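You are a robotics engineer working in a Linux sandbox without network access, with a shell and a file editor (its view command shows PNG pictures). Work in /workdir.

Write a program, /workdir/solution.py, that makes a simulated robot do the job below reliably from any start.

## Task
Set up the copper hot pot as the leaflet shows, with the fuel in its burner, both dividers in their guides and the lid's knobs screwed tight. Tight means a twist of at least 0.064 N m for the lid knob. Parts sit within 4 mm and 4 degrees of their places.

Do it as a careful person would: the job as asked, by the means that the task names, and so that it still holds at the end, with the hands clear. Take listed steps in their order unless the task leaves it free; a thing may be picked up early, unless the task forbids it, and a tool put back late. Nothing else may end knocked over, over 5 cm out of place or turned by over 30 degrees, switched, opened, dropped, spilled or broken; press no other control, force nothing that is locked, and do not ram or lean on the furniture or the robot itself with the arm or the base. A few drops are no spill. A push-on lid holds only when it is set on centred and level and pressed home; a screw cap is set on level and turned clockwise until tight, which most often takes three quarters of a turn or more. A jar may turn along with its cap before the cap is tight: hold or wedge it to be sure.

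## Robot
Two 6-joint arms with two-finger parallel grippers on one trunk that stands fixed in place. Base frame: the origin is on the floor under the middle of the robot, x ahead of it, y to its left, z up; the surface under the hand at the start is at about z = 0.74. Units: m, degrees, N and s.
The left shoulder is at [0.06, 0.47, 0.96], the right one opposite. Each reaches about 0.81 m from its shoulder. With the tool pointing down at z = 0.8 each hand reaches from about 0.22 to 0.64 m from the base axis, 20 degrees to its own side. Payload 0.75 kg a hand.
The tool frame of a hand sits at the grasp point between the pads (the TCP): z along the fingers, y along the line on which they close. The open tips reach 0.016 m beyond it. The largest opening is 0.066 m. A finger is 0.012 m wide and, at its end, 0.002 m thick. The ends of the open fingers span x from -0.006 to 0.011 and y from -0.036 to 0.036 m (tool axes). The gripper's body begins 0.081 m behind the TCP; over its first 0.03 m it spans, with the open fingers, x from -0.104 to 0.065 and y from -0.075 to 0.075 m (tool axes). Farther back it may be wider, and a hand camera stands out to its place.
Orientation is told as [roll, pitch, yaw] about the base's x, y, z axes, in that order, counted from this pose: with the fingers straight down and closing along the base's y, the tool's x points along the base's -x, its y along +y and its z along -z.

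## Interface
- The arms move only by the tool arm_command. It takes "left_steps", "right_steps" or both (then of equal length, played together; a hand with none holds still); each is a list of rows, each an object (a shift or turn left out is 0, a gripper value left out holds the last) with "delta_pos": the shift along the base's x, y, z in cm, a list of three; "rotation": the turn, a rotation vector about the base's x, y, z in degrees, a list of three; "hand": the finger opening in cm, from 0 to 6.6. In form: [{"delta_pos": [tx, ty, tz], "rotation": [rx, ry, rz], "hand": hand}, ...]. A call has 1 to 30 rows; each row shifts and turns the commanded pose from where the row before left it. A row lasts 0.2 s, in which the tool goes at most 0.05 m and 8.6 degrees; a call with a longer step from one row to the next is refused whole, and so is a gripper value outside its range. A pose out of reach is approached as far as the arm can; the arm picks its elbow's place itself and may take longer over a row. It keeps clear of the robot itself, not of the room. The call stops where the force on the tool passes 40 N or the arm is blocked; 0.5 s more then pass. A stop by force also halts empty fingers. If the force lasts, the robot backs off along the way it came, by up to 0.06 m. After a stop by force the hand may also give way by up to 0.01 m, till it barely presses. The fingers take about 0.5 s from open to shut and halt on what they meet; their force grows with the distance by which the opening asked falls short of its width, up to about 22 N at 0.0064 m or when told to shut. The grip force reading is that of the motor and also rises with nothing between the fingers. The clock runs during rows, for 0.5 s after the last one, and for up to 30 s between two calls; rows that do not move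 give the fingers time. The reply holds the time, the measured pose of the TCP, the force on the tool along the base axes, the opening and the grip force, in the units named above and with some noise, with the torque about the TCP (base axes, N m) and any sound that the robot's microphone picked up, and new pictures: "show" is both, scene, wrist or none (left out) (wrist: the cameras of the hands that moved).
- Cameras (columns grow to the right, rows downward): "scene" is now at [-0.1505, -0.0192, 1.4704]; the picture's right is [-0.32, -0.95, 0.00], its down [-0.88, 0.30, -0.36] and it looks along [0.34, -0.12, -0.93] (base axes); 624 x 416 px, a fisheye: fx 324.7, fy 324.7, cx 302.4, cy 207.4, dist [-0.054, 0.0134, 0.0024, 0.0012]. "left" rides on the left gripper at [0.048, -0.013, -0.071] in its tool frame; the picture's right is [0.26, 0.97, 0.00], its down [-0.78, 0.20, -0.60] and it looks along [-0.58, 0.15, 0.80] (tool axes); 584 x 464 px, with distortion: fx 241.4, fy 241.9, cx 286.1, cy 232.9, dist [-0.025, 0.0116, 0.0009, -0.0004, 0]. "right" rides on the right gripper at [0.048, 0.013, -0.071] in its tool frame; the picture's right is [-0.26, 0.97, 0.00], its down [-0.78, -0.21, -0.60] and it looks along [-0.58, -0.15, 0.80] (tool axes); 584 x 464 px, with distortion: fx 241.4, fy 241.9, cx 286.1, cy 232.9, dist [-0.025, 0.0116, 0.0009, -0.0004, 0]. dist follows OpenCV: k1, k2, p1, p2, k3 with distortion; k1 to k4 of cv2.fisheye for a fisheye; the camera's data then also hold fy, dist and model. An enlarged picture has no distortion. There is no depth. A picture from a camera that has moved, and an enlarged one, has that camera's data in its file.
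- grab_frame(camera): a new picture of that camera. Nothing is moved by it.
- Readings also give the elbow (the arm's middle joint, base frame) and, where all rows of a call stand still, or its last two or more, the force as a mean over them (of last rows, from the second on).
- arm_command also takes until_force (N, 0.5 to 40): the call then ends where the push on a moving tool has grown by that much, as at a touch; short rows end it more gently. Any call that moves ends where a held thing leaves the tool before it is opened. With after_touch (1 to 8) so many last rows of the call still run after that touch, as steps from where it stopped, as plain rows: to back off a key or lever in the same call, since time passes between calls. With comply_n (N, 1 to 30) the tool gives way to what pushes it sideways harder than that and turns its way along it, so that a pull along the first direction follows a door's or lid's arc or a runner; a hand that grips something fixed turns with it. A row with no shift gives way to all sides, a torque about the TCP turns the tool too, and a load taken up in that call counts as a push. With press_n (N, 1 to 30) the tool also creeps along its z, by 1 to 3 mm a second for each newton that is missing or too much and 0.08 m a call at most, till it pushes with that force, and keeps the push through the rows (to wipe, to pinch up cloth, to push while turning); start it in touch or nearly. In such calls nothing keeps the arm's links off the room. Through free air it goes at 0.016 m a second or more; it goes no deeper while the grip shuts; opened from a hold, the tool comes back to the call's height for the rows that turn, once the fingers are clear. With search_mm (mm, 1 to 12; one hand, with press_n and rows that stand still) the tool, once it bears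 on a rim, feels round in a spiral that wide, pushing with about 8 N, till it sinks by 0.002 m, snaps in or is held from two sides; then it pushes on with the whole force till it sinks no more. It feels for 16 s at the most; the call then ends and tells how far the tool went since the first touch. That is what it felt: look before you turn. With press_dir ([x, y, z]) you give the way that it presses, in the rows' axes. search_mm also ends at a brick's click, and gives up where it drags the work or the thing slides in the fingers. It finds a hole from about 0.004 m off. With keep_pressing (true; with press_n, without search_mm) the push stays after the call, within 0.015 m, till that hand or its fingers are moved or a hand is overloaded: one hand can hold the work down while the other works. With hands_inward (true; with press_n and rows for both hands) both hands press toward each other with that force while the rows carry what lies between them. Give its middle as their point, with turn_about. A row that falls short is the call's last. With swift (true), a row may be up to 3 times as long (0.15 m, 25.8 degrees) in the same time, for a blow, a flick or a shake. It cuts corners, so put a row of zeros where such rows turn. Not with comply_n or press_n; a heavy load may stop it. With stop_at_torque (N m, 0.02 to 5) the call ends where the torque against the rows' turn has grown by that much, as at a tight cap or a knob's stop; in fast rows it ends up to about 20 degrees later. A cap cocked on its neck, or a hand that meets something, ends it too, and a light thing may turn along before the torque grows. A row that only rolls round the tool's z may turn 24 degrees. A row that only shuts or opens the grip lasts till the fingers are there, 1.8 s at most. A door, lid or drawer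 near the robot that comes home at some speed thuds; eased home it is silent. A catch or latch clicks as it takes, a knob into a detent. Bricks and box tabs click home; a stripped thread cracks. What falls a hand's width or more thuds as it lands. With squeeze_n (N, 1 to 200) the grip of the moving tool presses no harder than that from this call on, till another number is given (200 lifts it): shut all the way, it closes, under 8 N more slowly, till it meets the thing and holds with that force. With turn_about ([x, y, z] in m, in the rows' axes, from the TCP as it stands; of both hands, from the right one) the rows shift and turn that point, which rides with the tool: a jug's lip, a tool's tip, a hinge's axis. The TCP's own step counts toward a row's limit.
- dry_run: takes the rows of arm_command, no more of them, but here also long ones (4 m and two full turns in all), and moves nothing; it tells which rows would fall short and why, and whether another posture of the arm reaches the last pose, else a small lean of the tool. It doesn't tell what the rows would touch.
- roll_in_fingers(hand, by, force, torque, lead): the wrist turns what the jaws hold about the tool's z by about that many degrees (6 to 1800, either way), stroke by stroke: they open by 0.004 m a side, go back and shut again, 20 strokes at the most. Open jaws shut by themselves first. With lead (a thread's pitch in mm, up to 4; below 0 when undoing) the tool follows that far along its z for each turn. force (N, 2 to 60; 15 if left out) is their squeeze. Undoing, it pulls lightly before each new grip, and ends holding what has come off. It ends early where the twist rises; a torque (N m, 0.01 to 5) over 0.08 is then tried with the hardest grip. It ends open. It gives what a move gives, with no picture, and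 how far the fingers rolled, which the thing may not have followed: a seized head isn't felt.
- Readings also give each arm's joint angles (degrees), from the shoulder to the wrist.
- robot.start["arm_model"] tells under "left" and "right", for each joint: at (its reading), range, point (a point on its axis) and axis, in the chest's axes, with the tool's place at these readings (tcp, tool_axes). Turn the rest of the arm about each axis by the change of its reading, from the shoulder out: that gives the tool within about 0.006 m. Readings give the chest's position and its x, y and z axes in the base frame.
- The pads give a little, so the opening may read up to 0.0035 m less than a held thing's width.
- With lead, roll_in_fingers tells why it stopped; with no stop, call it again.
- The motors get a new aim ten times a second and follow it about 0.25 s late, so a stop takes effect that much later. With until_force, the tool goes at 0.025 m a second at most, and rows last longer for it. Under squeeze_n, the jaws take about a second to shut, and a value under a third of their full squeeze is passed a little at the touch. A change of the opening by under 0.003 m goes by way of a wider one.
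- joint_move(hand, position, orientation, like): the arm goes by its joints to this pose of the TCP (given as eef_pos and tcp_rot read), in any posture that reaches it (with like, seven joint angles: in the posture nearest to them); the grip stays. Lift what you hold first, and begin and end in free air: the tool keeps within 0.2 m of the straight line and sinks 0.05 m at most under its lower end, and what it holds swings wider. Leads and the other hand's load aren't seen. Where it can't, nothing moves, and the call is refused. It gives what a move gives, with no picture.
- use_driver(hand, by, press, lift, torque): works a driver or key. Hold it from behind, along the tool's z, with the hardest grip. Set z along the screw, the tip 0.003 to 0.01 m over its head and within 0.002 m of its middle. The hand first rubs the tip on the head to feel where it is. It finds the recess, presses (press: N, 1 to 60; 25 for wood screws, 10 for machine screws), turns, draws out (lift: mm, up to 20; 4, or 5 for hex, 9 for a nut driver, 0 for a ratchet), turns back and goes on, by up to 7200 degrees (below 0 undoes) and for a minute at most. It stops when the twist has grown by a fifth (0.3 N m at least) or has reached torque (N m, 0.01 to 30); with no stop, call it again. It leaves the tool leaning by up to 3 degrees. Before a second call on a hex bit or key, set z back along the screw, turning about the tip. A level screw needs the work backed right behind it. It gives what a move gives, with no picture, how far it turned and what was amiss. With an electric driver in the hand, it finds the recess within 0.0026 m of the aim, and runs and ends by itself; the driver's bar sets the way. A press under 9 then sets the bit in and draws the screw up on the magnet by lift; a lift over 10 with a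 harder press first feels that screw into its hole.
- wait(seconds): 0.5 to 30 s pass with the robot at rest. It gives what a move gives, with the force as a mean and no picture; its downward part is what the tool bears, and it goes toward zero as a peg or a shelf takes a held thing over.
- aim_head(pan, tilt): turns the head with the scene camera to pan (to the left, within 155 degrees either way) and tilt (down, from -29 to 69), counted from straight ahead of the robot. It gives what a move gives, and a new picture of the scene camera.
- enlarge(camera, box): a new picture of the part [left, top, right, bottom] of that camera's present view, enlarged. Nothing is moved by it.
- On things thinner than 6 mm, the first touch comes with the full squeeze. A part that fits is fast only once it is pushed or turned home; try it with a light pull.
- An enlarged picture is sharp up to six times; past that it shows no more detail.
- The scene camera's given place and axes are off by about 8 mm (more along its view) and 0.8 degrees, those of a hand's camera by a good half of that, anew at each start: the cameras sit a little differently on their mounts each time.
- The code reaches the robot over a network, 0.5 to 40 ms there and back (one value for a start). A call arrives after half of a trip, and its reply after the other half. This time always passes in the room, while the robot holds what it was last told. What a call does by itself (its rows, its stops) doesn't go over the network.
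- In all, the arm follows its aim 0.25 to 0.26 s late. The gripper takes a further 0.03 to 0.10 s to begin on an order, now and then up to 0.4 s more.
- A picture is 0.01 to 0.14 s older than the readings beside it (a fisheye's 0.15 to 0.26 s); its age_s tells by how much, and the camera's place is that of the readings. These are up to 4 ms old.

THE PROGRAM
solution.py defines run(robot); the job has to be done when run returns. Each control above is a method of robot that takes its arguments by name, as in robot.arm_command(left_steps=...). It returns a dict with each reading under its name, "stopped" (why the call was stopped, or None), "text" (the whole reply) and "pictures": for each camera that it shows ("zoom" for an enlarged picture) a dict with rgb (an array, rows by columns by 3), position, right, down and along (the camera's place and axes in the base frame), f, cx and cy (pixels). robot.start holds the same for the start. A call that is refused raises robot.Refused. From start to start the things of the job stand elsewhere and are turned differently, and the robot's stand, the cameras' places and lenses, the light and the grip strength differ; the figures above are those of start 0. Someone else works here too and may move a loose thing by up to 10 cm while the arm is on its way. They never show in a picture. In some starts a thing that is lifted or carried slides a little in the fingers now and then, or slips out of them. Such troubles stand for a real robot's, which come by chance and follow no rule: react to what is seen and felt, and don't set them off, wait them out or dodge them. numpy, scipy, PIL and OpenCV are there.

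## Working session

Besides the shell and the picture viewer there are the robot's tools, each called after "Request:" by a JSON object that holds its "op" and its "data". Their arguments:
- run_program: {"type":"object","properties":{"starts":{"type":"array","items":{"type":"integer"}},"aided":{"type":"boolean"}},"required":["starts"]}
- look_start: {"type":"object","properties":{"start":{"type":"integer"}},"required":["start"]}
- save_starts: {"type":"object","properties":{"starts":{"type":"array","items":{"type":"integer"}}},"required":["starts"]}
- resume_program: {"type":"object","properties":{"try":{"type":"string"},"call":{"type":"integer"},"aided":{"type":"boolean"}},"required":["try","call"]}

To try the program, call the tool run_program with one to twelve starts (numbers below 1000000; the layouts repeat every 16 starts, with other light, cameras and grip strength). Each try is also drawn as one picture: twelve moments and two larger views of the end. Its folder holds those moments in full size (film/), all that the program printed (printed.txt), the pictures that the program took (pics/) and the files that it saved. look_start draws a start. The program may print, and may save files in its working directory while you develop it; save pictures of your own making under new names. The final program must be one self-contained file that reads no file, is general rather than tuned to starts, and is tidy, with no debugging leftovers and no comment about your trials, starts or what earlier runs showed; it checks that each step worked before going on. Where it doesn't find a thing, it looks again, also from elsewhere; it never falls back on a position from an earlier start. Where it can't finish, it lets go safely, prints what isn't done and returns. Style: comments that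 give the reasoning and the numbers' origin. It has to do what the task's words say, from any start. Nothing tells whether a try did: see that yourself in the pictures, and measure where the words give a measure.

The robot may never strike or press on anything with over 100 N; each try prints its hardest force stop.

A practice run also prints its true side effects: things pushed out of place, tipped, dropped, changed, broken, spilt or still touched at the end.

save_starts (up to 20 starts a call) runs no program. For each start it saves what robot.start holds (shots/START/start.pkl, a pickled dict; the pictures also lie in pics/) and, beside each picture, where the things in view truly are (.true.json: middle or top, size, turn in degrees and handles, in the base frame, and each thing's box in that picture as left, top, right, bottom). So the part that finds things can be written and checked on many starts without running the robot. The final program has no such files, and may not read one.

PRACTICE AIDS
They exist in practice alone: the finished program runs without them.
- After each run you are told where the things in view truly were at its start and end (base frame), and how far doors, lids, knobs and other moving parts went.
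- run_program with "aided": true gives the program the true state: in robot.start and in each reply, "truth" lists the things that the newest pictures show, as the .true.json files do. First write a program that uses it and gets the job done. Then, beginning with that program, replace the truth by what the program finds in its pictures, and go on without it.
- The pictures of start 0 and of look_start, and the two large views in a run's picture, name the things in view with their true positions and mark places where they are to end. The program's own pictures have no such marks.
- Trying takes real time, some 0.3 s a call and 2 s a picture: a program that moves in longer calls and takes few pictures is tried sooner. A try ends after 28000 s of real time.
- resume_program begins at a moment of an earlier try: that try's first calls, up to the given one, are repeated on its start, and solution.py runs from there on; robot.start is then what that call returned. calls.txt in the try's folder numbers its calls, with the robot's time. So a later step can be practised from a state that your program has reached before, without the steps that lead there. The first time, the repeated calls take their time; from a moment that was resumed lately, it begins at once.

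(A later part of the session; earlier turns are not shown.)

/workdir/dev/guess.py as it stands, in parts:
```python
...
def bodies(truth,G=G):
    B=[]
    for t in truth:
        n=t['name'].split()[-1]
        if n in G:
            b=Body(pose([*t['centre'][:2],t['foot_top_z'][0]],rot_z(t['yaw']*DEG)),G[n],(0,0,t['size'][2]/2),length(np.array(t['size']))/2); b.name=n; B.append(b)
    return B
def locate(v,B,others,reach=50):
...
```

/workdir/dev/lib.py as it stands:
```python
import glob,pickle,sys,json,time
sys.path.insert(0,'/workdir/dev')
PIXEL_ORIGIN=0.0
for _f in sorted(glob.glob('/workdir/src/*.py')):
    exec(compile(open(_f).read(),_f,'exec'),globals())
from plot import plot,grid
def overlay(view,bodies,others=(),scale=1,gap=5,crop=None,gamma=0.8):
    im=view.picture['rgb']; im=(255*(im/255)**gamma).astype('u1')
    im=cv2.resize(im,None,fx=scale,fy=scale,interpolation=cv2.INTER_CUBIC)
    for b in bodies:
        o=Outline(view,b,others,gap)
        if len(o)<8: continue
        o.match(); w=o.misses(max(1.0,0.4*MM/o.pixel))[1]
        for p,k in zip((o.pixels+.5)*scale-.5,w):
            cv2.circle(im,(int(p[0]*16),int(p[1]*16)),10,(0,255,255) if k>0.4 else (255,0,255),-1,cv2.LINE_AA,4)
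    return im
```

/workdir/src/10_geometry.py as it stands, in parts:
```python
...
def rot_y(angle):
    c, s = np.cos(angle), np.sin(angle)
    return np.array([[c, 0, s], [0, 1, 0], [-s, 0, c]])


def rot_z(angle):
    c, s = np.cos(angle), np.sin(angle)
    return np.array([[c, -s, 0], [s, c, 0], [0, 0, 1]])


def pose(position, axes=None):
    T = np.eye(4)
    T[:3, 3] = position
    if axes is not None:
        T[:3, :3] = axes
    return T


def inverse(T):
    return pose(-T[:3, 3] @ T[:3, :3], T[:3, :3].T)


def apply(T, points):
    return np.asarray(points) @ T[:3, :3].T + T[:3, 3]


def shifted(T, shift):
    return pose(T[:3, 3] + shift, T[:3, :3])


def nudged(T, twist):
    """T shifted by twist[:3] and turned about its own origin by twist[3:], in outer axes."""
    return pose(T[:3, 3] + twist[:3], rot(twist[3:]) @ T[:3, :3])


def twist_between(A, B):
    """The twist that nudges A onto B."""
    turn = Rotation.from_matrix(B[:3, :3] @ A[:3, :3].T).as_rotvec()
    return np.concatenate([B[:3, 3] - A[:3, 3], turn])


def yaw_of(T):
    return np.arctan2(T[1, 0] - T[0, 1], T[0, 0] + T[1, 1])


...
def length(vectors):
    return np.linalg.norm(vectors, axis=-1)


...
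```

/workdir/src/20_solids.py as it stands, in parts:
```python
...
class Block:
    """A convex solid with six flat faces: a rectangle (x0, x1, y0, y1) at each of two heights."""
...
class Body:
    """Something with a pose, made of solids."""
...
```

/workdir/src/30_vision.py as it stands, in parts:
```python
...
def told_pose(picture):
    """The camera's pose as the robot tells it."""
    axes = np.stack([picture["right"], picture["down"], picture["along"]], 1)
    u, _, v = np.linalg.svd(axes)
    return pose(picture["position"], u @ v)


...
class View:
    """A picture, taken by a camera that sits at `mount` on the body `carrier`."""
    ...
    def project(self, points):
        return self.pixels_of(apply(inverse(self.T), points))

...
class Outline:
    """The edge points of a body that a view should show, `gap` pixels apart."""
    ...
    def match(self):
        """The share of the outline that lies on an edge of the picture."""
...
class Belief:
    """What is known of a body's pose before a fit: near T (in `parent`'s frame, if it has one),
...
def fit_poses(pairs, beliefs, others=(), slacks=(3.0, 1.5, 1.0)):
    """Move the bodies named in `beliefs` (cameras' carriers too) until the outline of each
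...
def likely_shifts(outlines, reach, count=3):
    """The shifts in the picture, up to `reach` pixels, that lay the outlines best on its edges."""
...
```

```bash
cd /workdir; cat > src/40_arm.py <<'E'


# ---------------------------------------------------------------- the arms

FINGERS_DOWN = np.diag([-1.0, 1.0, -1.0])    # tool axes at roll = pitch = yaw = 0
TIP = np.array([3.7, 0.0, 16.0]) * MM        # the point between the fingertips, in tool axes
WIDE_OPEN = 66 * MM
STICTION = np.array([0.17, 1.35, 0.15, 0.22, 0.30, 0.25]) * DEG    # half of each joint's dead band
JOINT_LOW = np.array([-150, -60, 16, -80, 18, -168]) * DEG         # inside the stops, and clear of
JOINT_HIGH = np.array([150, 76, 150, 80, 120, 168]) * DEG          # a straight elbow or wrist
TWIST_UNITS = np.array([MM] * 3 + [DEG] * 3)


def finger_blocks(opening, pad=0.0):
    """The two wedge-shaped fingers, grown by `pad` mm."""
    half, blocks = opening / MM / 2, []
    for s in (-1, 1):
        root = (-27 - pad, 27 + pad, s * (half + 6 - pad), s * (half + 31 + pad))
        end = (-1.2 - pad, 8.6 + pad, s * (half - pad), s * (half + 2 + pad))
        blocks += [Block(-52, 16 + pad, root, end), Block(-72, -44, root)]
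    return blocks


def fingertip_lines(opening):
    """The fingertips' outline as the hand's own camera sees it."""
    half, lines = opening / MM / 2, []
    for s in (-1, 1):
        lines += [Rod((8.8, s * (half + 2.4), 15), (13.1, s * (half + 11.3), -6)),
                  Rod((-1.55, s * (half + 0.1), 15), (-9.0, s * (half + 2.1), -6)),
                  Rod((0.3, s * half, 16), (7.1, s * half, 16))]
    return lines


HAND_BLOCKS = [Block(-98, -72, (-22, 20, -75, 75)),        # rail
               Block(-215, -84, (-40, 32, -30, 30)),       # motors and wrist
               Block(-136, -92, (-108, -40, -24, 24))]     # bracket opposite the camera
CAMERA_BLOCK = Block(-92, -70, (20, 64, -25, 25))


class Trouble(Exception):
    """A step did not work out."""


class Arm:
    """One arm: where its hand truly is, and how to get it somewhere in spite of friction."""

    # Expected sizes of the errors of the readings: joint zeros, gravity sag and gear error
    # (degrees), then shift (mm) and turn (degrees) of the shoulder and of the tool.
    ERROR_SIZES = np.array([1, 1, 1, 3, 3, 2] + [0, 1, 1, 1, 1, 0] + [0.4] * 6
                           + [8, 8, 8, 0.6, 0.6, 0.6] + [5, 5, 8, 1, 1, 1], float)

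    def __init__(self, robot, side):
        self.robot, self.side = robot, side
        model = robot.start["arm_model"][side]
        points = np.array(model["point"])
        self.shoulder = points[1] + robot.start["chest position"]
        self.links = length(np.diff([points[1], points[3], points[5], model["tcp"]], axis=0))
        self.hand = Body(np.eye(4), middle=(0, 0, -0.1), span=0.17)
        self.errors, self.sightings = np.zeros(len(self.ERROR_SIZES)), []
        self.fix, self.fixed_at = np.zeros(6), np.zeros(6)
        self.held, self.hold = None, None
        self.note(robot.start)
        self.mount = inverse(self.forward(self.q)) @ told_pose(robot.start["pictures"][side])
        self.aim = self.q.copy()

    # -- kinematics

    def forward(self, q):
        """The tool's pose as read at joint angles q."""
        upper = rot_z(q[0]) @ rot_y(q[1])
        fore = upper @ rot_y(q[2])
        tool = fore @ rot_z(q[3]) @ rot_y(q[4]) @ rot_z(q[5])
        return pose(self.shoulder + self.links @ [upper[:, 2], fore[:, 2], tool[:, 2]], tool)

    def backward(self, T):
        """The elbow-up joint angles at which the tool reads T; a straight arm if too far."""
        upper, fore, tool = self.links
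        wrist = T[:3, 3] - tool * T[:3, 2] - self.shoulder
        bend = np.arccos(np.clip((wrist @ wrist - upper ** 2 - fore ** 2) / (2 * upper * fore), -1, 1))
        swing = np.arctan2(wrist[1], wrist[0])
        lean = (np.arctan2(length(wrist[:2]), wrist[2])
                - np.arctan2(fore * np.sin(bend), upper + fore * np.cos(bend)))
        W = (rot_z(swing) @ rot_y(lean + bend)).T @ T[:3, :3]
        return np.array([swing, lean, bend, np.arctan2(W[1, 2], W[0, 2]),
                         np.arccos(np.clip(W[2, 2], -1, 1)), np.arctan2(W[2, 1], -W[2, 0])])

    def gravity(self, q):
        """The arm's own weight on each joint; 1 is a typical load."""
        fore = rot_y(q[1] + q[2])
        pointing = (fore @ rot_z(q[3]) @ rot_y(q[4]))[:, 2]
        elbow = self.links[0] * np.sin(q[1])
        beyond = self.links[1] * fore[0, 2] + 0.1 * pointing[0]
        droop = np.array([-pointing[1], pointing[0], 0])
        return np.array([0, (elbow + 0.7 * beyond) / 0.42, beyond / 0.3, droop @ fore[:, 2],
                         droop @ (fore @ rot_z(q[3]))[:, 1], 0])

    def modelled(self, q, errors):
        zero, sag, gear, shoulder, tool = errors.reshape(5, 6)
        T = shifted(self.forward(q + (zero + sag * self.gravity(q) + gear * q) * DEG), -self.shoulder)
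        return (nudged(pose(self.shoulder), shoulder * TWIST_UNITS) @ T
                @ nudged(np.eye(4), tool * TWIST_UNITS))

    def true_pose(self, q):
        """The model, plus what it missed at the last look; that counts only near that posture."""
        away = (q - self.fixed_at) / (np.array([25, 35, 50, 60, 60, 90]) * DEG)
        return nudged(self.modelled(q, self.errors), self.fix * np.exp(-(away @ away) ** 2))

    def joints_for(self, T, rounds=3):
        """The joint readings that put the hand truly at T, or None."""
        read = T
        for _ in range(rounds):
            q = self.backward(read)
            read = self.forward(q) @ inverse(self.true_pose(q)) @ T
        q = self.backward(read)
        return q if (q > JOINT_LOW).all() and (q < JOINT_HIGH).all() else None

    def learn(self, covariance):
        """Take in that the hand was seen at hand.T, and refit the errors of the readings."""
        floor = np.diag((np.array([0.7] * 3 + [0.2] * 3) * TWIST_UNITS) ** 2)
        whiten = np.linalg.inv(np.linalg.cholesky(covariance + floor))
        if self.held is None or not self.held.kind.heavy:
            older = [s for s in self.sightings if np.abs(s[0] - self.q).max() > 3 * DEG]
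            now = self.modelled(self.q, self.errors)
            rows = np.array([twist_between(now, self.modelled(self.q, self.errors + 0.01 * step))
                             for step in np.diag(self.ERROR_SIZES)]).T / 0.01
            self.sightings = older[-50:] + [(self.q, self.hand.T, whiten, whiten @ rows)]
            for _ in range(3):
                normal = np.eye(len(self.errors))
                pull = -self.errors / np.maximum(self.ERROR_SIZES, 1e-9)
                for q, T, scale, rows in self.sightings:
                    miss = scale @ twist_between(self.modelled(q, self.errors), T)
                    weight = 1 / np.sqrt(1 + miss @ miss / 12)    # one bad look must not spoil it
                    normal += weight * rows.T @ rows
                    pull += weight * rows.T @ miss
                self.errors = self.errors + self.ERROR_SIZES * np.linalg.solve(normal, pull)
        self.fix = twist_between(self.modelled(self.q, self.errors), self.hand.T)
        self.fixed_at = self.q

    def bearing(self, point):
        return np.arctan2(point[1] - self.shoulder[1], point[0] - self.shoulder[0])

    # -- moving

    def note(self, reply):
        self.reply = reply
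        axes = Rotation.from_euler("xyz", reply[self.side + "_tcp_rot"], degrees=True).as_matrix()
        self.q = self.backward(pose(reply[self.side + "_eef_pos"], axes @ FINGERS_DOWN))
        self.opening = reply[self.side + "_opening"]
        self.hand.T = self.true_pose(self.q)
        self.hand.solids = finger_blocks(self.opening, pad=1.5) + HAND_BLOCKS
        if self.held is not None:
            self.held.T = self.hand.T @ self.hold

    def sag(self, q):
        """How far the middle of each dead band lies beyond the aim."""
        return np.array([0, 1.5 * self.gravity(q)[1], 0, 0, 0.2, 0]) * DEG

    def jump(self, q):
        """Go by the joints through free air; afterwards the aim is known exactly."""
        T = self.forward(q)
        angles = Rotation.from_matrix(T[:3, :3] @ FINGERS_DOWN).as_euler("xyz", degrees=True)
        self.note(self.robot.joint_move(hand=self.side, position=T[:3, 3].tolist(),
                                        orientation=angles.tolist()))
        self.aim = q.copy()

    def play(self, aims, opening=None, **options):
        """Send joint aims as rows, one each or more where a row would be too long."""
        rows = []
        for aim in aims:
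            step = twist_between(self.forward(self.aim), self.forward(aim))
            count = int(max(length(step[:3]) / 0.049, length(step[3:]) / (8.4 * DEG))) + 1
            row = {"delta_pos": (step[:3] * 100 / count).tolist(),
                   "rotation": (step[3:] / DEG / count).tolist()}
            if opening is not None:
                row["hand"] = float(np.clip(opening * 100, 0, 6.6))
            rows += [row] * count
            self.aim = aim
        for first in range(0, len(rows), 30):
            steps = {self.side + "_steps": rows[first:first + 30]}
            self.note(self.robot.arm_command(**steps, **options))
            if self.reply["stopped"]:
                self.aim = self.q.copy()
                raise Trouble(f"the {self.side} arm was stopped: {self.reply['stopped']}")

    def follow(self, path, opening=None):
        """Run through joint readings, each aim leading by the dead band in its joint's direction."""
        path = np.array([self.q] + list(path))
        lead = np.clip(np.diff(path, axis=0) / (0.02 * DEG), -1, 1) * STICTION
        middles = [q - self.sag(q) for q in path[1:]]
        aims = list(middles + lead)
        self.play(aims + [aims[-1], middles[-1]], opening)

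    def line_to(self, T, step=15 * MM, start=None):
        """Joint readings along the straight way to T."""
        start = self.hand.T if start is None else start
        twist = twist_between(start, T)
        count = int(max(length(twist[:3]) / step, length(twist[3:]) / (6 * DEG))) + 1
        path = [self.joints_for(nudged(start, twist * k / count)) for k in range(1, count + 1)]
        if path[-1] is None:
            raise Trouble(f"a pose is out of the {self.side} arm's reach")
        return [q for q in path if q is not None]

    def glide(self, T, step=15 * MM, opening=None):
        self.follow(self.line_to(T, step), opening)

    def settle(self, T, across=0.5, up=1.2, turn=1.5, point=TIP, pulses=14):
        """Bring `point` of the tool to where T has it, within so many mm and degrees.

        A steady push makes a joint stick and then jump. So each joint gets a pulse of one row
        to the edge of its dead band and is relaxed to the middle again, where it does not creep.
        """
        goal = T @ pose(point)
        for pulse in range(pulses + 1):
            now = self.hand.T @ pose(point)
            miss = twist_between(now, goal)
            if (length(miss[:2]) < across * MM and abs(miss[2]) < up * MM
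                    and length(miss[3:]) < turn * DEG):
                return True
            if pulse == pulses:
                return False
            slopes = np.array([twist_between(now, self.true_pose(self.q + 1e-5 * e) @ pose(point))
                               for e in np.eye(6)]).T / 1e-5
            weight = 2 / (np.array([across, across, up, turn, turn, turn]) * TWIST_UNITS)
            freedom = np.array([1, 1, 2, 2, 2, 4]) * DEG
            for _ in range(2):
                system = np.vstack([slopes * weight[:, None], np.diag(1 / freedom)])
                step = np.linalg.lstsq(system, np.r_[miss * weight, np.zeros(6)], rcond=None)[0]
                if abs(miss[2]) < 0.8 * up * MM and abs(step[1]) < 0.15 * DEG:
                    freedom[1] /= 300    # the shoulder is the coarsest: leave it alone if possible
            middle = self.aim + 0.85 * step
            self.play([middle + np.clip(step / (0.04 * DEG), -1, 1) * STICTION, middle])

    def grip(self, opening, rows=2, **options):
        self.play([self.aim] * rows, opening, **options)
E
cat > solution.py <<'E'
import sys; sys.path.insert(0,'/workdir/dev')
from guess import *
def mountcal(arm,pic):
    F=Body(np.eye(4),fingertip_lines(arm.opening)); c=Body(arm.mount); v=View(pic,c,np.eye(4)); best=None
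    for dz in (-8,-4,0,4,8):
        c.T=T1=arm.mount@pose([0,0,dz*MM]); o=Outline(v,F,gap=2)
        for sft in likely_shifts([o],40,2):
            c.T=T1@pose([*(-sft*0.095/241),0])
            fit_poses([(v,F)],[Belief(c,6,0.5,arm.mount)],slacks=(5,3,1.5,1))
            m=Outline(v,F,gap=2).match()
            if best is None or m>best[0]: best=(m,c.T)
    arm.mount=best[1]; print('mount',best[0])
def grasp(p,yaw,tilt=0): return pose(p,rot_z(yaw)@rot_y(-tilt)@FINGERS_DOWN)@pose(-TIP)
def run(robot):
    truth=robot.start['truth']; B=bodies(truth); shots=[]
    A={h:Arm(robot,h) for h in ('left','right')}
    park={h:A[h].backward(grasp([0.30,0.56*s,1.0],s*20*DEG)) for h,s in (('left',1),('right',-1))}
    for h in A: mountcal(A[h],robot.start['pictures'][h]); A[h].jump(park[h])
    robot.aim_head(pan=0,tilt=45); p=robot.grab_frame(camera='scene')['pictures']['scene']; sv=View(p,Body(told_pose(p)),np.eye(4))
    def look(a):
        v=View(robot.grab_frame(camera=a.side)['pictures'][a.side],a.hand,a.mount); T0=a.hand.T
        m=locate(v,B,B+[a.hand]); a.learn(np.zeros((6,6))); print('  look %.2f'%m,np.round(twist_between(T0,a.hand.T)/TWIST_UNITS,1))
    for n,h,zt in (('ring','right',12),('cap','right',15),('knob','right',12),('pipe','right',30),('cup','right',12),('tablet','right',8),('lid','right',21),('divider','left',24),('stand','left',46),('pot','left',98)):
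        a=A[h]; b=min((b for b in B if b.name==n),key=lambda b:length(b.at-a.shoulder)); yaw=a.bearing(b.at); P=b.at+zt*MM*UP
        if n=='divider': yaw=yaw_of(b.T)
        if n=='stand': P=P+rot_z(yaw)@[0,-0.0535,0]
        T=grasp(P,yaw,10*DEG if n in('cup','tablet') else 0); print(n)
        try:
            a.glide(pose([*T[:2,3],0.95 if h=='left' else 0.88],T[:3,:3]),0.03); look(a)
            a.glide(shifted(T,0.035*UP)); a.settle(shifted(T,0.035*UP),1,3); look(a)
            a.glide(T,0.008); print('  after glide',np.round(twist_between(T,a.hand.T)/TWIST_UNITS,1)); a.settle(T,.8)
            a.grip(0,4); op=a.opening
            a.glide(shifted(T,0.06*UP),0.008); r=robot.grab_frame(camera=h)
            print('  grip',op,a.opening,a.reply[h+'_gripper_force'],np.round(twist_between(shifted(T,0.06*UP),a.hand.T)/TWIST_UNITS,1),[(t['centre'],t['tilt']) for t in r['truth'] if t['name'].endswith(n) and t['foot_top_z'][0]>0.76],b.at)
            shots.append((n,'hand',a.hand.T,r['pictures'][h],a.mount,a.opening,r['truth']))
            up=shifted(T,(0.2 if n not in('cup','tablet') else 0.1)*UP); a.glide(up,0.02); q0=a.q.copy()
            s=1 if h=='right' else -1
            if n not in ('pot','lid','stand'):
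                for tl in (80,115):
                    W=grasp([0.30,-0.03*s,1.08],s*90*DEG,tl*DEG) if tl==80 else grasp([0.20,-0.05*s,1.12],s*120*DEG,tl*DEG)
                    a.jump(a.backward(W)); a.note(robot.wait(seconds=1)); u=sv.project(apply(a.hand.T,[0,0,0.02]))
                    z=robot.enlarge(camera='scene',box=[int(u[0]-44),int(u[1]-44),int(u[0]+44),int(u[1]+44)]); shots.append((n,'scene',a.hand.T,z['pictures']['zoom'],None,a.opening,z['truth']))
                a.jump(q0)
            else:
                W=grasp([0.36,-0.13*s,1.02],s*45*DEG); a.glide(W,0.02)
                o=A['left' if h=='right' else 'right']
                for zc,tl in ((0.97 if n=='lid' else 0.90,52),(0.90 if n=='lid' else 0.86,72)):
                    o.jump(o.backward(grasp([0.36,0.03*s,zc+0.01],-s*90*DEG,tl*DEG))); o.note(robot.wait(seconds=1))
                    z=robot.grab_frame(camera=o.side); v=View(z['pictures'][o.side],o.hand,o.mount); u=v.project(apply(a.hand.T,[0,0,0.016+zt*MM*.6]))
                    z=robot.enlarge(camera=o.side,box=[int(u[0]-115),max(0,int(u[1]-85)),int(u[0]+115),min(463,int(u[1]+85))]); shots.append((n,'other',o.hand.T,z['pictures']['zoom'],o.mount,a.opening,z['truth']))
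                o.jump(park[o.side]); a.glide(up,0.02)
            a.glide(shifted(T,0.02*UP),0.02); a.settle(shifted(T,0.018*UP)); a.glide(T,0.004); a.grip(WIDE_OPEN if n not in('divider','stand') else 0.03); a.glide(shifted(T,0.1*UP)); a.grip(WIDE_OPEN)
        except (Trouble,robot.Refused) as e: print('  TROUBLE',e)
        if n=='lid': a.jump(park[h])
        pickle.dump(shots,open('shots.pkl','wb'))
E
```

```text
(no output)
```

Request:
{"op": "run_program", "data": {"starts": [5], "aided": true}}

```text
start 5: the program ran to its end; ended at 227 s after 171 calls; force stops 6, the hardest at 57 N; side effects: hp ring is still touched; hp divider1 is still touched; hp pot is still touched; picture: runs/010_start5/film.png
truly, at the start (base frame, m): hot pot base middle [0.48, 0.106, 0.747], turned -77.0 degrees; burner cup middle [0.318, 0.044, 0.754], turned -22.0 degrees; fuel tablet middle [0.526, -0.1, 0.755], turned 140.0 degrees; flame ring middle [0.386, -0.089, 0.756], turned 88.0 degrees; pot stand middle [0.353, 0.487, 0.778], turned 136.0 degrees; copper pot middle [0.527, 0.391, 0.804], turned -94.0 degrees; broth divider middle [0.321, 0.326, 0.765], turned -94.0 degrees; broth divider middle [0.377, 0.322, 0.765], turned -94.0 degrees; copper lid middle [0.544, -0.245, 0.76], turned -90.0 degrees; chimney pipe middle [0.366, -0.232, 0.77], turned -90.0 degrees; chimney cap middle [0.425, -0.426, 0.754], turned -57.0 degrees; lid knob middle [0.588, -0.133, 0.758], turned -163.0 degrees; lid knob middle [0.431, -0.201, 0.758], turned -63.0 degrees; burner tray middle [0.476, -0.19, 0.746], turned -90.0 degrees; pot tray middle [0.455, 0.397, 0.748], turned -94.0 degrees
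truly, at the end (base frame, m): hot pot base middle [0.48, 0.106, 0.747], turned -77.0 degrees; burner cup middle [0.328, 0.039, 0.754], turned -25.0 degrees; fuel tablet middle [0.527, -0.105, 0.755], turned 140.0 degrees; flame ring middle [0.3, -0.551, 0.998], turned 23.0 degrees; pot stand middle [0.354, 0.487, 0.778], turned 136.0 degrees; copper pot middle [0.527, 0.391, 0.804], turned -94.0 degrees; broth divider middle [0.528, 0.391, 0.882], turned -9.0 degrees; broth divider middle [0.377, 0.322, 0.765], turned -94.0 degrees; copper lid middle [0.542, -0.246, 0.76], turned -90.0 degrees; chimney pipe middle [0.442, -0.103, 0.77], turned -162.0 degrees; chimney cap middle [0.425, -0.426, 0.754], turned -57.0 degrees; lid knob middle [0.424, -0.203, 0.758], turned -62.0 degrees; pot tray middle [0.455, 0.397, 0.748], turned -94.0 degrees; hot pot leaflet middle [0.779, 0.052, 0.873], turned -96.0 degrees
k 0.33 [ 8.1  3.8  4.   0.9 -2.9  0.2]
  look 0.43 [ 7.6 -5.3  6.7  1.9  2.8 -1. ]
  after glide [ 1.4 -0.4  3.6  0.1 -0.2 -0.1]
  grip 0.0309 0.0309 30.0 [-2.7 -1.1 -1.2 -0.   0.2  0. ] [] [ 0.431 -0.201  0.745]
  TROUBLE it found no way there; nothing moved
pipe
  look 0.46 [10.3  6.5 22.6  1.   1.1 -0. ]
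  look 0.35 [ 7.5 -4.4  5.1 -0.3  2.3 -0.2]
  TROUBLE the right arm was stopped: stopped in row 6 (right hand): the force on the tool passed its limit at 57 N (the readings are from after the stop); the commanded pose is now the measured one
cup
  look 0.43 [-15.   -4.8  -7.2  -1.4   1.5   0.6]
  look 0.41 [ 6.4 -2.5 -3.3 -0.  -0.4 -0.2]
  after glide [ 6.4  5.5 26.4  2.2 -1.8  0.1]
  TROUBLE the right arm was stopped: stopped in row 2 (right hand): the force on the tool passed its limit at 40 N (the readings are from after the stop); the commanded pose is now the measured one
tablet
  look 0.54 [ 7.1  0.2  6.5 -0.3 -0.4  0.4]
  look 0.42 [ 0.9  0.2  1.8 -0.2  0.8 -1. ]
  after glide [ 7.5  5.4 20.1  1.5 -2.  -0.2]
  TROUBLE the right arm was stopped: stopped in row 2 (right hand): the force on the tool passed its limit at 49 N (the readings are from after the stop); the commanded pose is now the measured one
lid
  look 0.33 [ -3.9 -12.9   0.1   4.6  -4.    2. ]
  look 0.46 [ 0.4  7.  -5.7 -3.7  1.  -3.1]
  after glide [ 4.3  2.5 15.   0.7 -1.5 -0.1]
  TROUBLE the right arm was stopped: stopped in row 2 (right hand): the force on the tool passed its limit at 45 N (the readings are from after the stop); the commanded pose is now the measured one
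divider
  look 0.46 [ 4.3 -4.2  4.8  1.3 -2.3 -3.8]
  look 0.34 [-5.2  1.1  2.9  0.8 -1.2 -0.4]
  after glide [-2.8  1.5 -3.1  0.1  0.3  0.1]
  grip 0.0029 0.0029 30.1 [-2.5  1.2 -0.5  0.  -0.3  0.1] [([0.319, 0.329, 0.826], 0)] [0.321 0.326 0.745]
  TROUBLE it found no way there; nothing moved
stand
  look 0.52 [-1.7 -1.8  6.6  0.3 -1.2  1.3]
  look 0.71 [  6.1   2.5 -12.8  -0.3  -1.1   5.3]
  TROUBLE the left arm was stopped: stopped in row 4 (left hand): the force on the tool passed its limit at 43 N (the readings are from after the stop); the commanded pose is now the measured one
pot
  look 0.72 [-2.2  3.8 -6.  -0.4 -1.5 -1.9]
  look 0.75 [ 1.5 -2.3  0.4  0.3  0.1 -0.5]
  after glide [ 4.7 -1.  16.2 -0.6 -2.   0.2]
  TROUBLE the left arm was stopped: stopped in row 2 (left hand): the force on the tool passed its limit at 40 N (the readings are from after the stop); the commanded pose is now the measured one
```

```bash
cd /workdir; head -32 runs/010_start5/printed.txt
```

```text
mount 0.8773040215424541
mount 0.9385613818903866
ring
  look 0.61 [-2.6 -1.3  4.6  3.6  4.6 -1.9]
  look 0.63 [ 1.1 -1.3 -1.6  0.5  0.9 -0.2]
  after glide [ 0.6 -1.  -0.1  0.2 -0.   0.1]
  grip 0.0317 0.0317 29.8 [-1.  -0.3 -2.8 -0.1  0.3  0.3] [([0.384, -0.089, 0.813], 0)] [ 0.386 -0.089  0.745]
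  TROUBLE it found no way there; nothing moved
cap
  look 0.46 [-37.7   4.2 -40.5   0.5   0.2   2. ]
  look 0.41 [-14.7  15.1 -19.3 -20.8  -1.7   0.3]
  after glide [ 0.8 -1.1  1.8  2.7  0.8 -0.2]
  grip 0.0312 0.0312 29.2 [-0.2 -0.9  2.3  2.3  0.5 -0.1] [] [ 0.425 -0.426  0.74 ]
  TROUBLE it found no way there; nothing moved
knob
  look 0.33 [ 8.1  3.8  4.   0.9 -2.9  0.2]
  look 0.43 [ 7.6 -5.3  6.7  1.9  2.8 -1. ]
  after glide [ 1.4 -0.4  3.6  0.1 -0.2 -0.1]
  grip 0.0309 0.0309 30.0 [-2.7 -1.1 -1.2 -0.   0.2  0. ] [] [ 0.431 -0.201  0.745]
  TROUBLE it found no way there; nothing moved
pipe
  look 0.46 [10.3  6.5 22.6  1.   1.1 -0. ]
  look 0.35 [ 7.5 -4.4  5.1 -0.3  2.3 -0.2]
  TROUBLE the right arm was stopped: stopped in row 6 (right hand): the force on the tool passed its limit at 57 N (the readings are from after the stop); the commanded pose is now the measured one
cup
  look 0.43 [-15.   -4.8  -7.2  -1.4   1.5   0.6]
  look 0.41 [ 6.4 -2.5 -3.3 -0.  -0.4 -0.2]
  after glide [ 6.4  5.5 26.4  2.2 -1.8  0.1]
  TROUBLE the right arm was stopped: stopped in row 2 (right hand): the force on the tool passed its limit at 40 N (the readings are from after the stop); the commanded pose is now the measured one
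tablet
  look 0.54 [ 7.1  0.2  6.5 -0.3 -0.4  0.4]
  look 0.42 [ 0.9  0.2  1.8 -0.2  0.8 -1. ]
```

```bash
cd /workdir && ls && wc -l src/*.py dev/*.py solution.py
```

```text
dev
mont.py
pics
runs
shots
solution.py
src
start0
top.py
truthtab.py
   77 src/10_geometry.py
  128 src/20_solids.py
  197 src/30_vision.py
  234 src/40_arm.py
   29 dev/an1.py
   13 dev/an2.py
   61 dev/fing.py
   59 dev/guess.py
   25 dev/hough.py
   16 dev/hough2.py
   32 dev/kinfit.py
   16 dev/lib.py
   27 dev/plot.py
   56 dev/x0.py
   55 solution.py
 1025 total
```

```bash
cd /workdir && cat src/10_geometry.py src/20_solids.py
```

```text
import itertools

import cv2
import numpy as np
from scipy import ndimage
from scipy.spatial.transform import Rotation

MM = 1e-3
DEG = np.pi / 180
UP = np.array([0.0, 0.0, 1.0])


# ---------------------------------------------------------------- poses

def rot(vector):
    return Rotation.from_rotvec(vector).as_matrix()


def rot_y(angle):
    c, s = np.cos(angle), np.sin(angle)
    return np.array([[c, 0, s], [0, 1, 0], [-s, 0, c]])


def rot_z(angle):
    c, s = np.cos(angle), np.sin(angle)
    return np.array([[c, -s, 0], [s, c, 0], [0, 0, 1]])


def pose(position, axes=None):
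    T = np.eye(4)
    T[:3, 3] = position
    if axes is not None:
        T[:3, :3] = axes
    return T


def inverse(T):
    return pose(-T[:3, 3] @ T[:3, :3], T[:3, :3].T)


def apply(T, points):
    return np.asarray(points) @ T[:3, :3].T + T[:3, 3]


def shifted(T, shift):
    return pose(T[:3, 3] + shift, T[:3, :3])


def nudged(T, twist):
    """T shifted by twist[:3] and turned about its own origin by twist[3:], in outer axes."""
    return pose(T[:3, 3] + twist[:3], rot(twist[3:]) @ T[:3, :3])


def twist_between(A, B):
    """The twist that nudges A onto B."""
    turn = Rotation.from_matrix(B[:3, :3] @ A[:3, :3].T).as_rotvec()
    return np.concatenate([B[:3, 3] - A[:3, 3], turn])


def yaw_of(T):
    return np.arctan2(T[1, 0] - T[0, 1], T[0, 0] + T[1, 1])


def tilt_of(T):
    return np.arccos(np.clip(T[2, 2], -1, 1))


def wrapped(angle, period=2 * np.pi):
    return (angle + period / 2) % period - period / 2


def length(vectors):
    return np.linalg.norm(vectors, axis=-1)


def unit(vectors):
    return vectors / (length(vectors)[..., None] + 1e-12)


# ---------------------------------------------------------------- solids
# Each solid tells its edges as seen from an eye, and which sight lines it cuts.
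# Sizes are given in mm and kept in m.

GRAZE = 0.4 * MM    # a sight line that leaves a solid within this distance only starts on it


def line_points(a, b, spacing):
    count = int(np.clip(length(b - a) / spacing, 2, 40))
    share = (np.arange(count)[:, None] + 0.5) / count
    return a + share * (b - a), np.tile(unit(b - a), (count, 1))


class Lathe:
    """A solid of revolution about z.

    profile: corners (r, z) round its section; rings: the corners that show as
    crisp circles; walls: the corners at which a side begins whose outline shows.
    """

    def __init__(self, profile, rings=(), walls=()):
        self.profile = np.array(profile, float) * MM
        self.rings, self.walls = rings, walls

    def edges(self, eye, spacing):
        bearing, reach = np.arctan2(eye[1], eye[0]), np.hypot(eye[0], eye[1])
        for i in self.rings:
            r, z = self.profile[i]
            count = int(np.clip(2 * np.pi * r / spacing, 12, 200))
            a = bearing + np.arange(count) * 2 * np.pi / count
            c, s = np.cos(a), np.sin(a)
            yield np.stack([r * c, r * s, z + 0 * a], 1), np.stack([-s, c, 0 * a], 1)
        for i in self.walls:
            (r0, z0), (r1, z1) = self.profile[i], self.profile[i + 1]
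            cosine = (r0 + (r1 - r0) * (eye[2] - z0) / (z1 - z0)) / (reach + 1e-9)
            for side in (-1, 1) if abs(cosine) < 0.95 else ():
                a = bearing + side * np.arccos(cosine)
                out = np.array([np.cos(a), np.sin(a), 0])
                yield line_points(r0 * out + z0 * UP, r1 * out + z1 * UP, spacing)

    def hides(self, points, eye):
        span = length(eye - points)[:, None]
        way = (eye - points) / span
        r0, z0 = self.profile.T
        r1, z1 = np.roll(self.profile, -1, 0).T
        z1 = np.where(np.abs(z1 - z0) < 1e-6, z0 + 1e-6, z1)    # a flat side as a very blunt cone
        slope = (r1 - r0) / (z1 - z0)
        radius, growth = r0 + slope * (points[:, 2:] - z0), slope * way[:, 2:]
        a = (way[:, :2] ** 2).sum(1)[:, None] - growth ** 2
        b = (way[:, :2] * points[:, :2]).sum(1)[:, None] - radius * growth
        c = (points[:, :2] ** 2).sum(1)[:, None] - radius ** 2
        hidden = np.zeros(len(points), bool)
        with np.errstate(invalid="ignore", divide="ignore"):
            root = np.sqrt(b * b - a * c)
            for t in ((-b - root) / a, (-b + root) / a):
                share = (points[:, 2:] + t * way[:, 2:] - z0) / (z1 - z0)
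                hidden |= ((t > GRAZE) & (t < span) & (share >= 0) & (share <= 1)).any(1)
        return hidden


class Block:
    """A convex solid with six flat faces: a rectangle (x0, x1, y0, y1) at each of two heights."""

    FACES = ((0, 1, 2), (4, 5, 6), (0, 1, 4), (1, 2, 5), (2, 3, 6), (3, 0, 7))
    TOP = ((4, 5), (5, 6), (6, 7), (7, 4))
    SIDES = ((0, 4), (1, 5), (2, 6), (3, 7))
    FOOT = ((0, 1), (1, 2), (2, 3), (3, 0))

    def __init__(self, z0, z1, lower, upper=None, lines=()):
        corners = []
        for z, (x0, x1, y0, y1) in ((z0, lower), (z1, upper or lower)):
            corners += [(x0, y0, z), (x1, y0, z), (x1, y1, z), (x0, y1, z)]
        self.corners = p = np.array(corners, float) * MM
        self.lines = lines
        i, j, k = np.array(self.FACES).T
        normals = unit(np.cross(p[j] - p[i], p[k] - p[i]) * 1e6)
        self.normals = normals * np.sign((normals * (p[i] - p.mean(0))).sum(1))[:, None]
        self.levels = (self.normals * p[i]).sum(1)

    def edges(self, eye, spacing):
        for i, j in self.lines:
            yield line_points(self.corners[i], self.corners[j], spacing)

    def hides(self, points, eye):
        span = length(eye - points)
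        rate = (eye - points) @ self.normals.T / span[:, None] + 1e-12
        crossing = (self.levels - points @ self.normals.T) / rate
        enter = np.where(rate < 0, crossing, 0).max(1).clip(0)
        leave = np.minimum(np.where(rate > 0, crossing, 9).min(1), span)
        return leave - enter > GRAZE


class Rod:
    """A thin round bar; with no radius, a plain line."""

    def __init__(self, a, b, radius=0.0):
        self.a, self.b, self.radius = np.array(a) * MM, np.array(b) * MM, radius * MM

    def edges(self, eye, spacing):
        aside = self.radius * unit(np.cross(self.b - self.a, eye - self.a))
        for side in (-1, 1) if self.radius else (0,):
            yield line_points(self.a + side * aside, self.b + side * aside, spacing)

    def hides(self, points, eye):
        return np.zeros(len(points), bool)


class Body:
    """Something with a pose, made of solids."""

    def __init__(self, T, solids=(), middle=(0, 0, 0), span=0.0):
        self.T, self.solids = T, solids
        self.middle, self.span = np.array(middle, float), span    # a ball that holds it all

    @property
    def at(self):
        return self.T[:3, 3]

    def hides(self, points, eye):
        back = inverse(self.T)
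        points, eye = apply(back, points), apply(back, eye)
        hidden = np.zeros(len(points), bool)
        near = length(np.cross(self.middle - eye, unit(points - eye))) < self.span
        for solid in self.solids if near.any() else ():
            hidden[near] |= solid.hides(points[near], eye)
        return hidden
```

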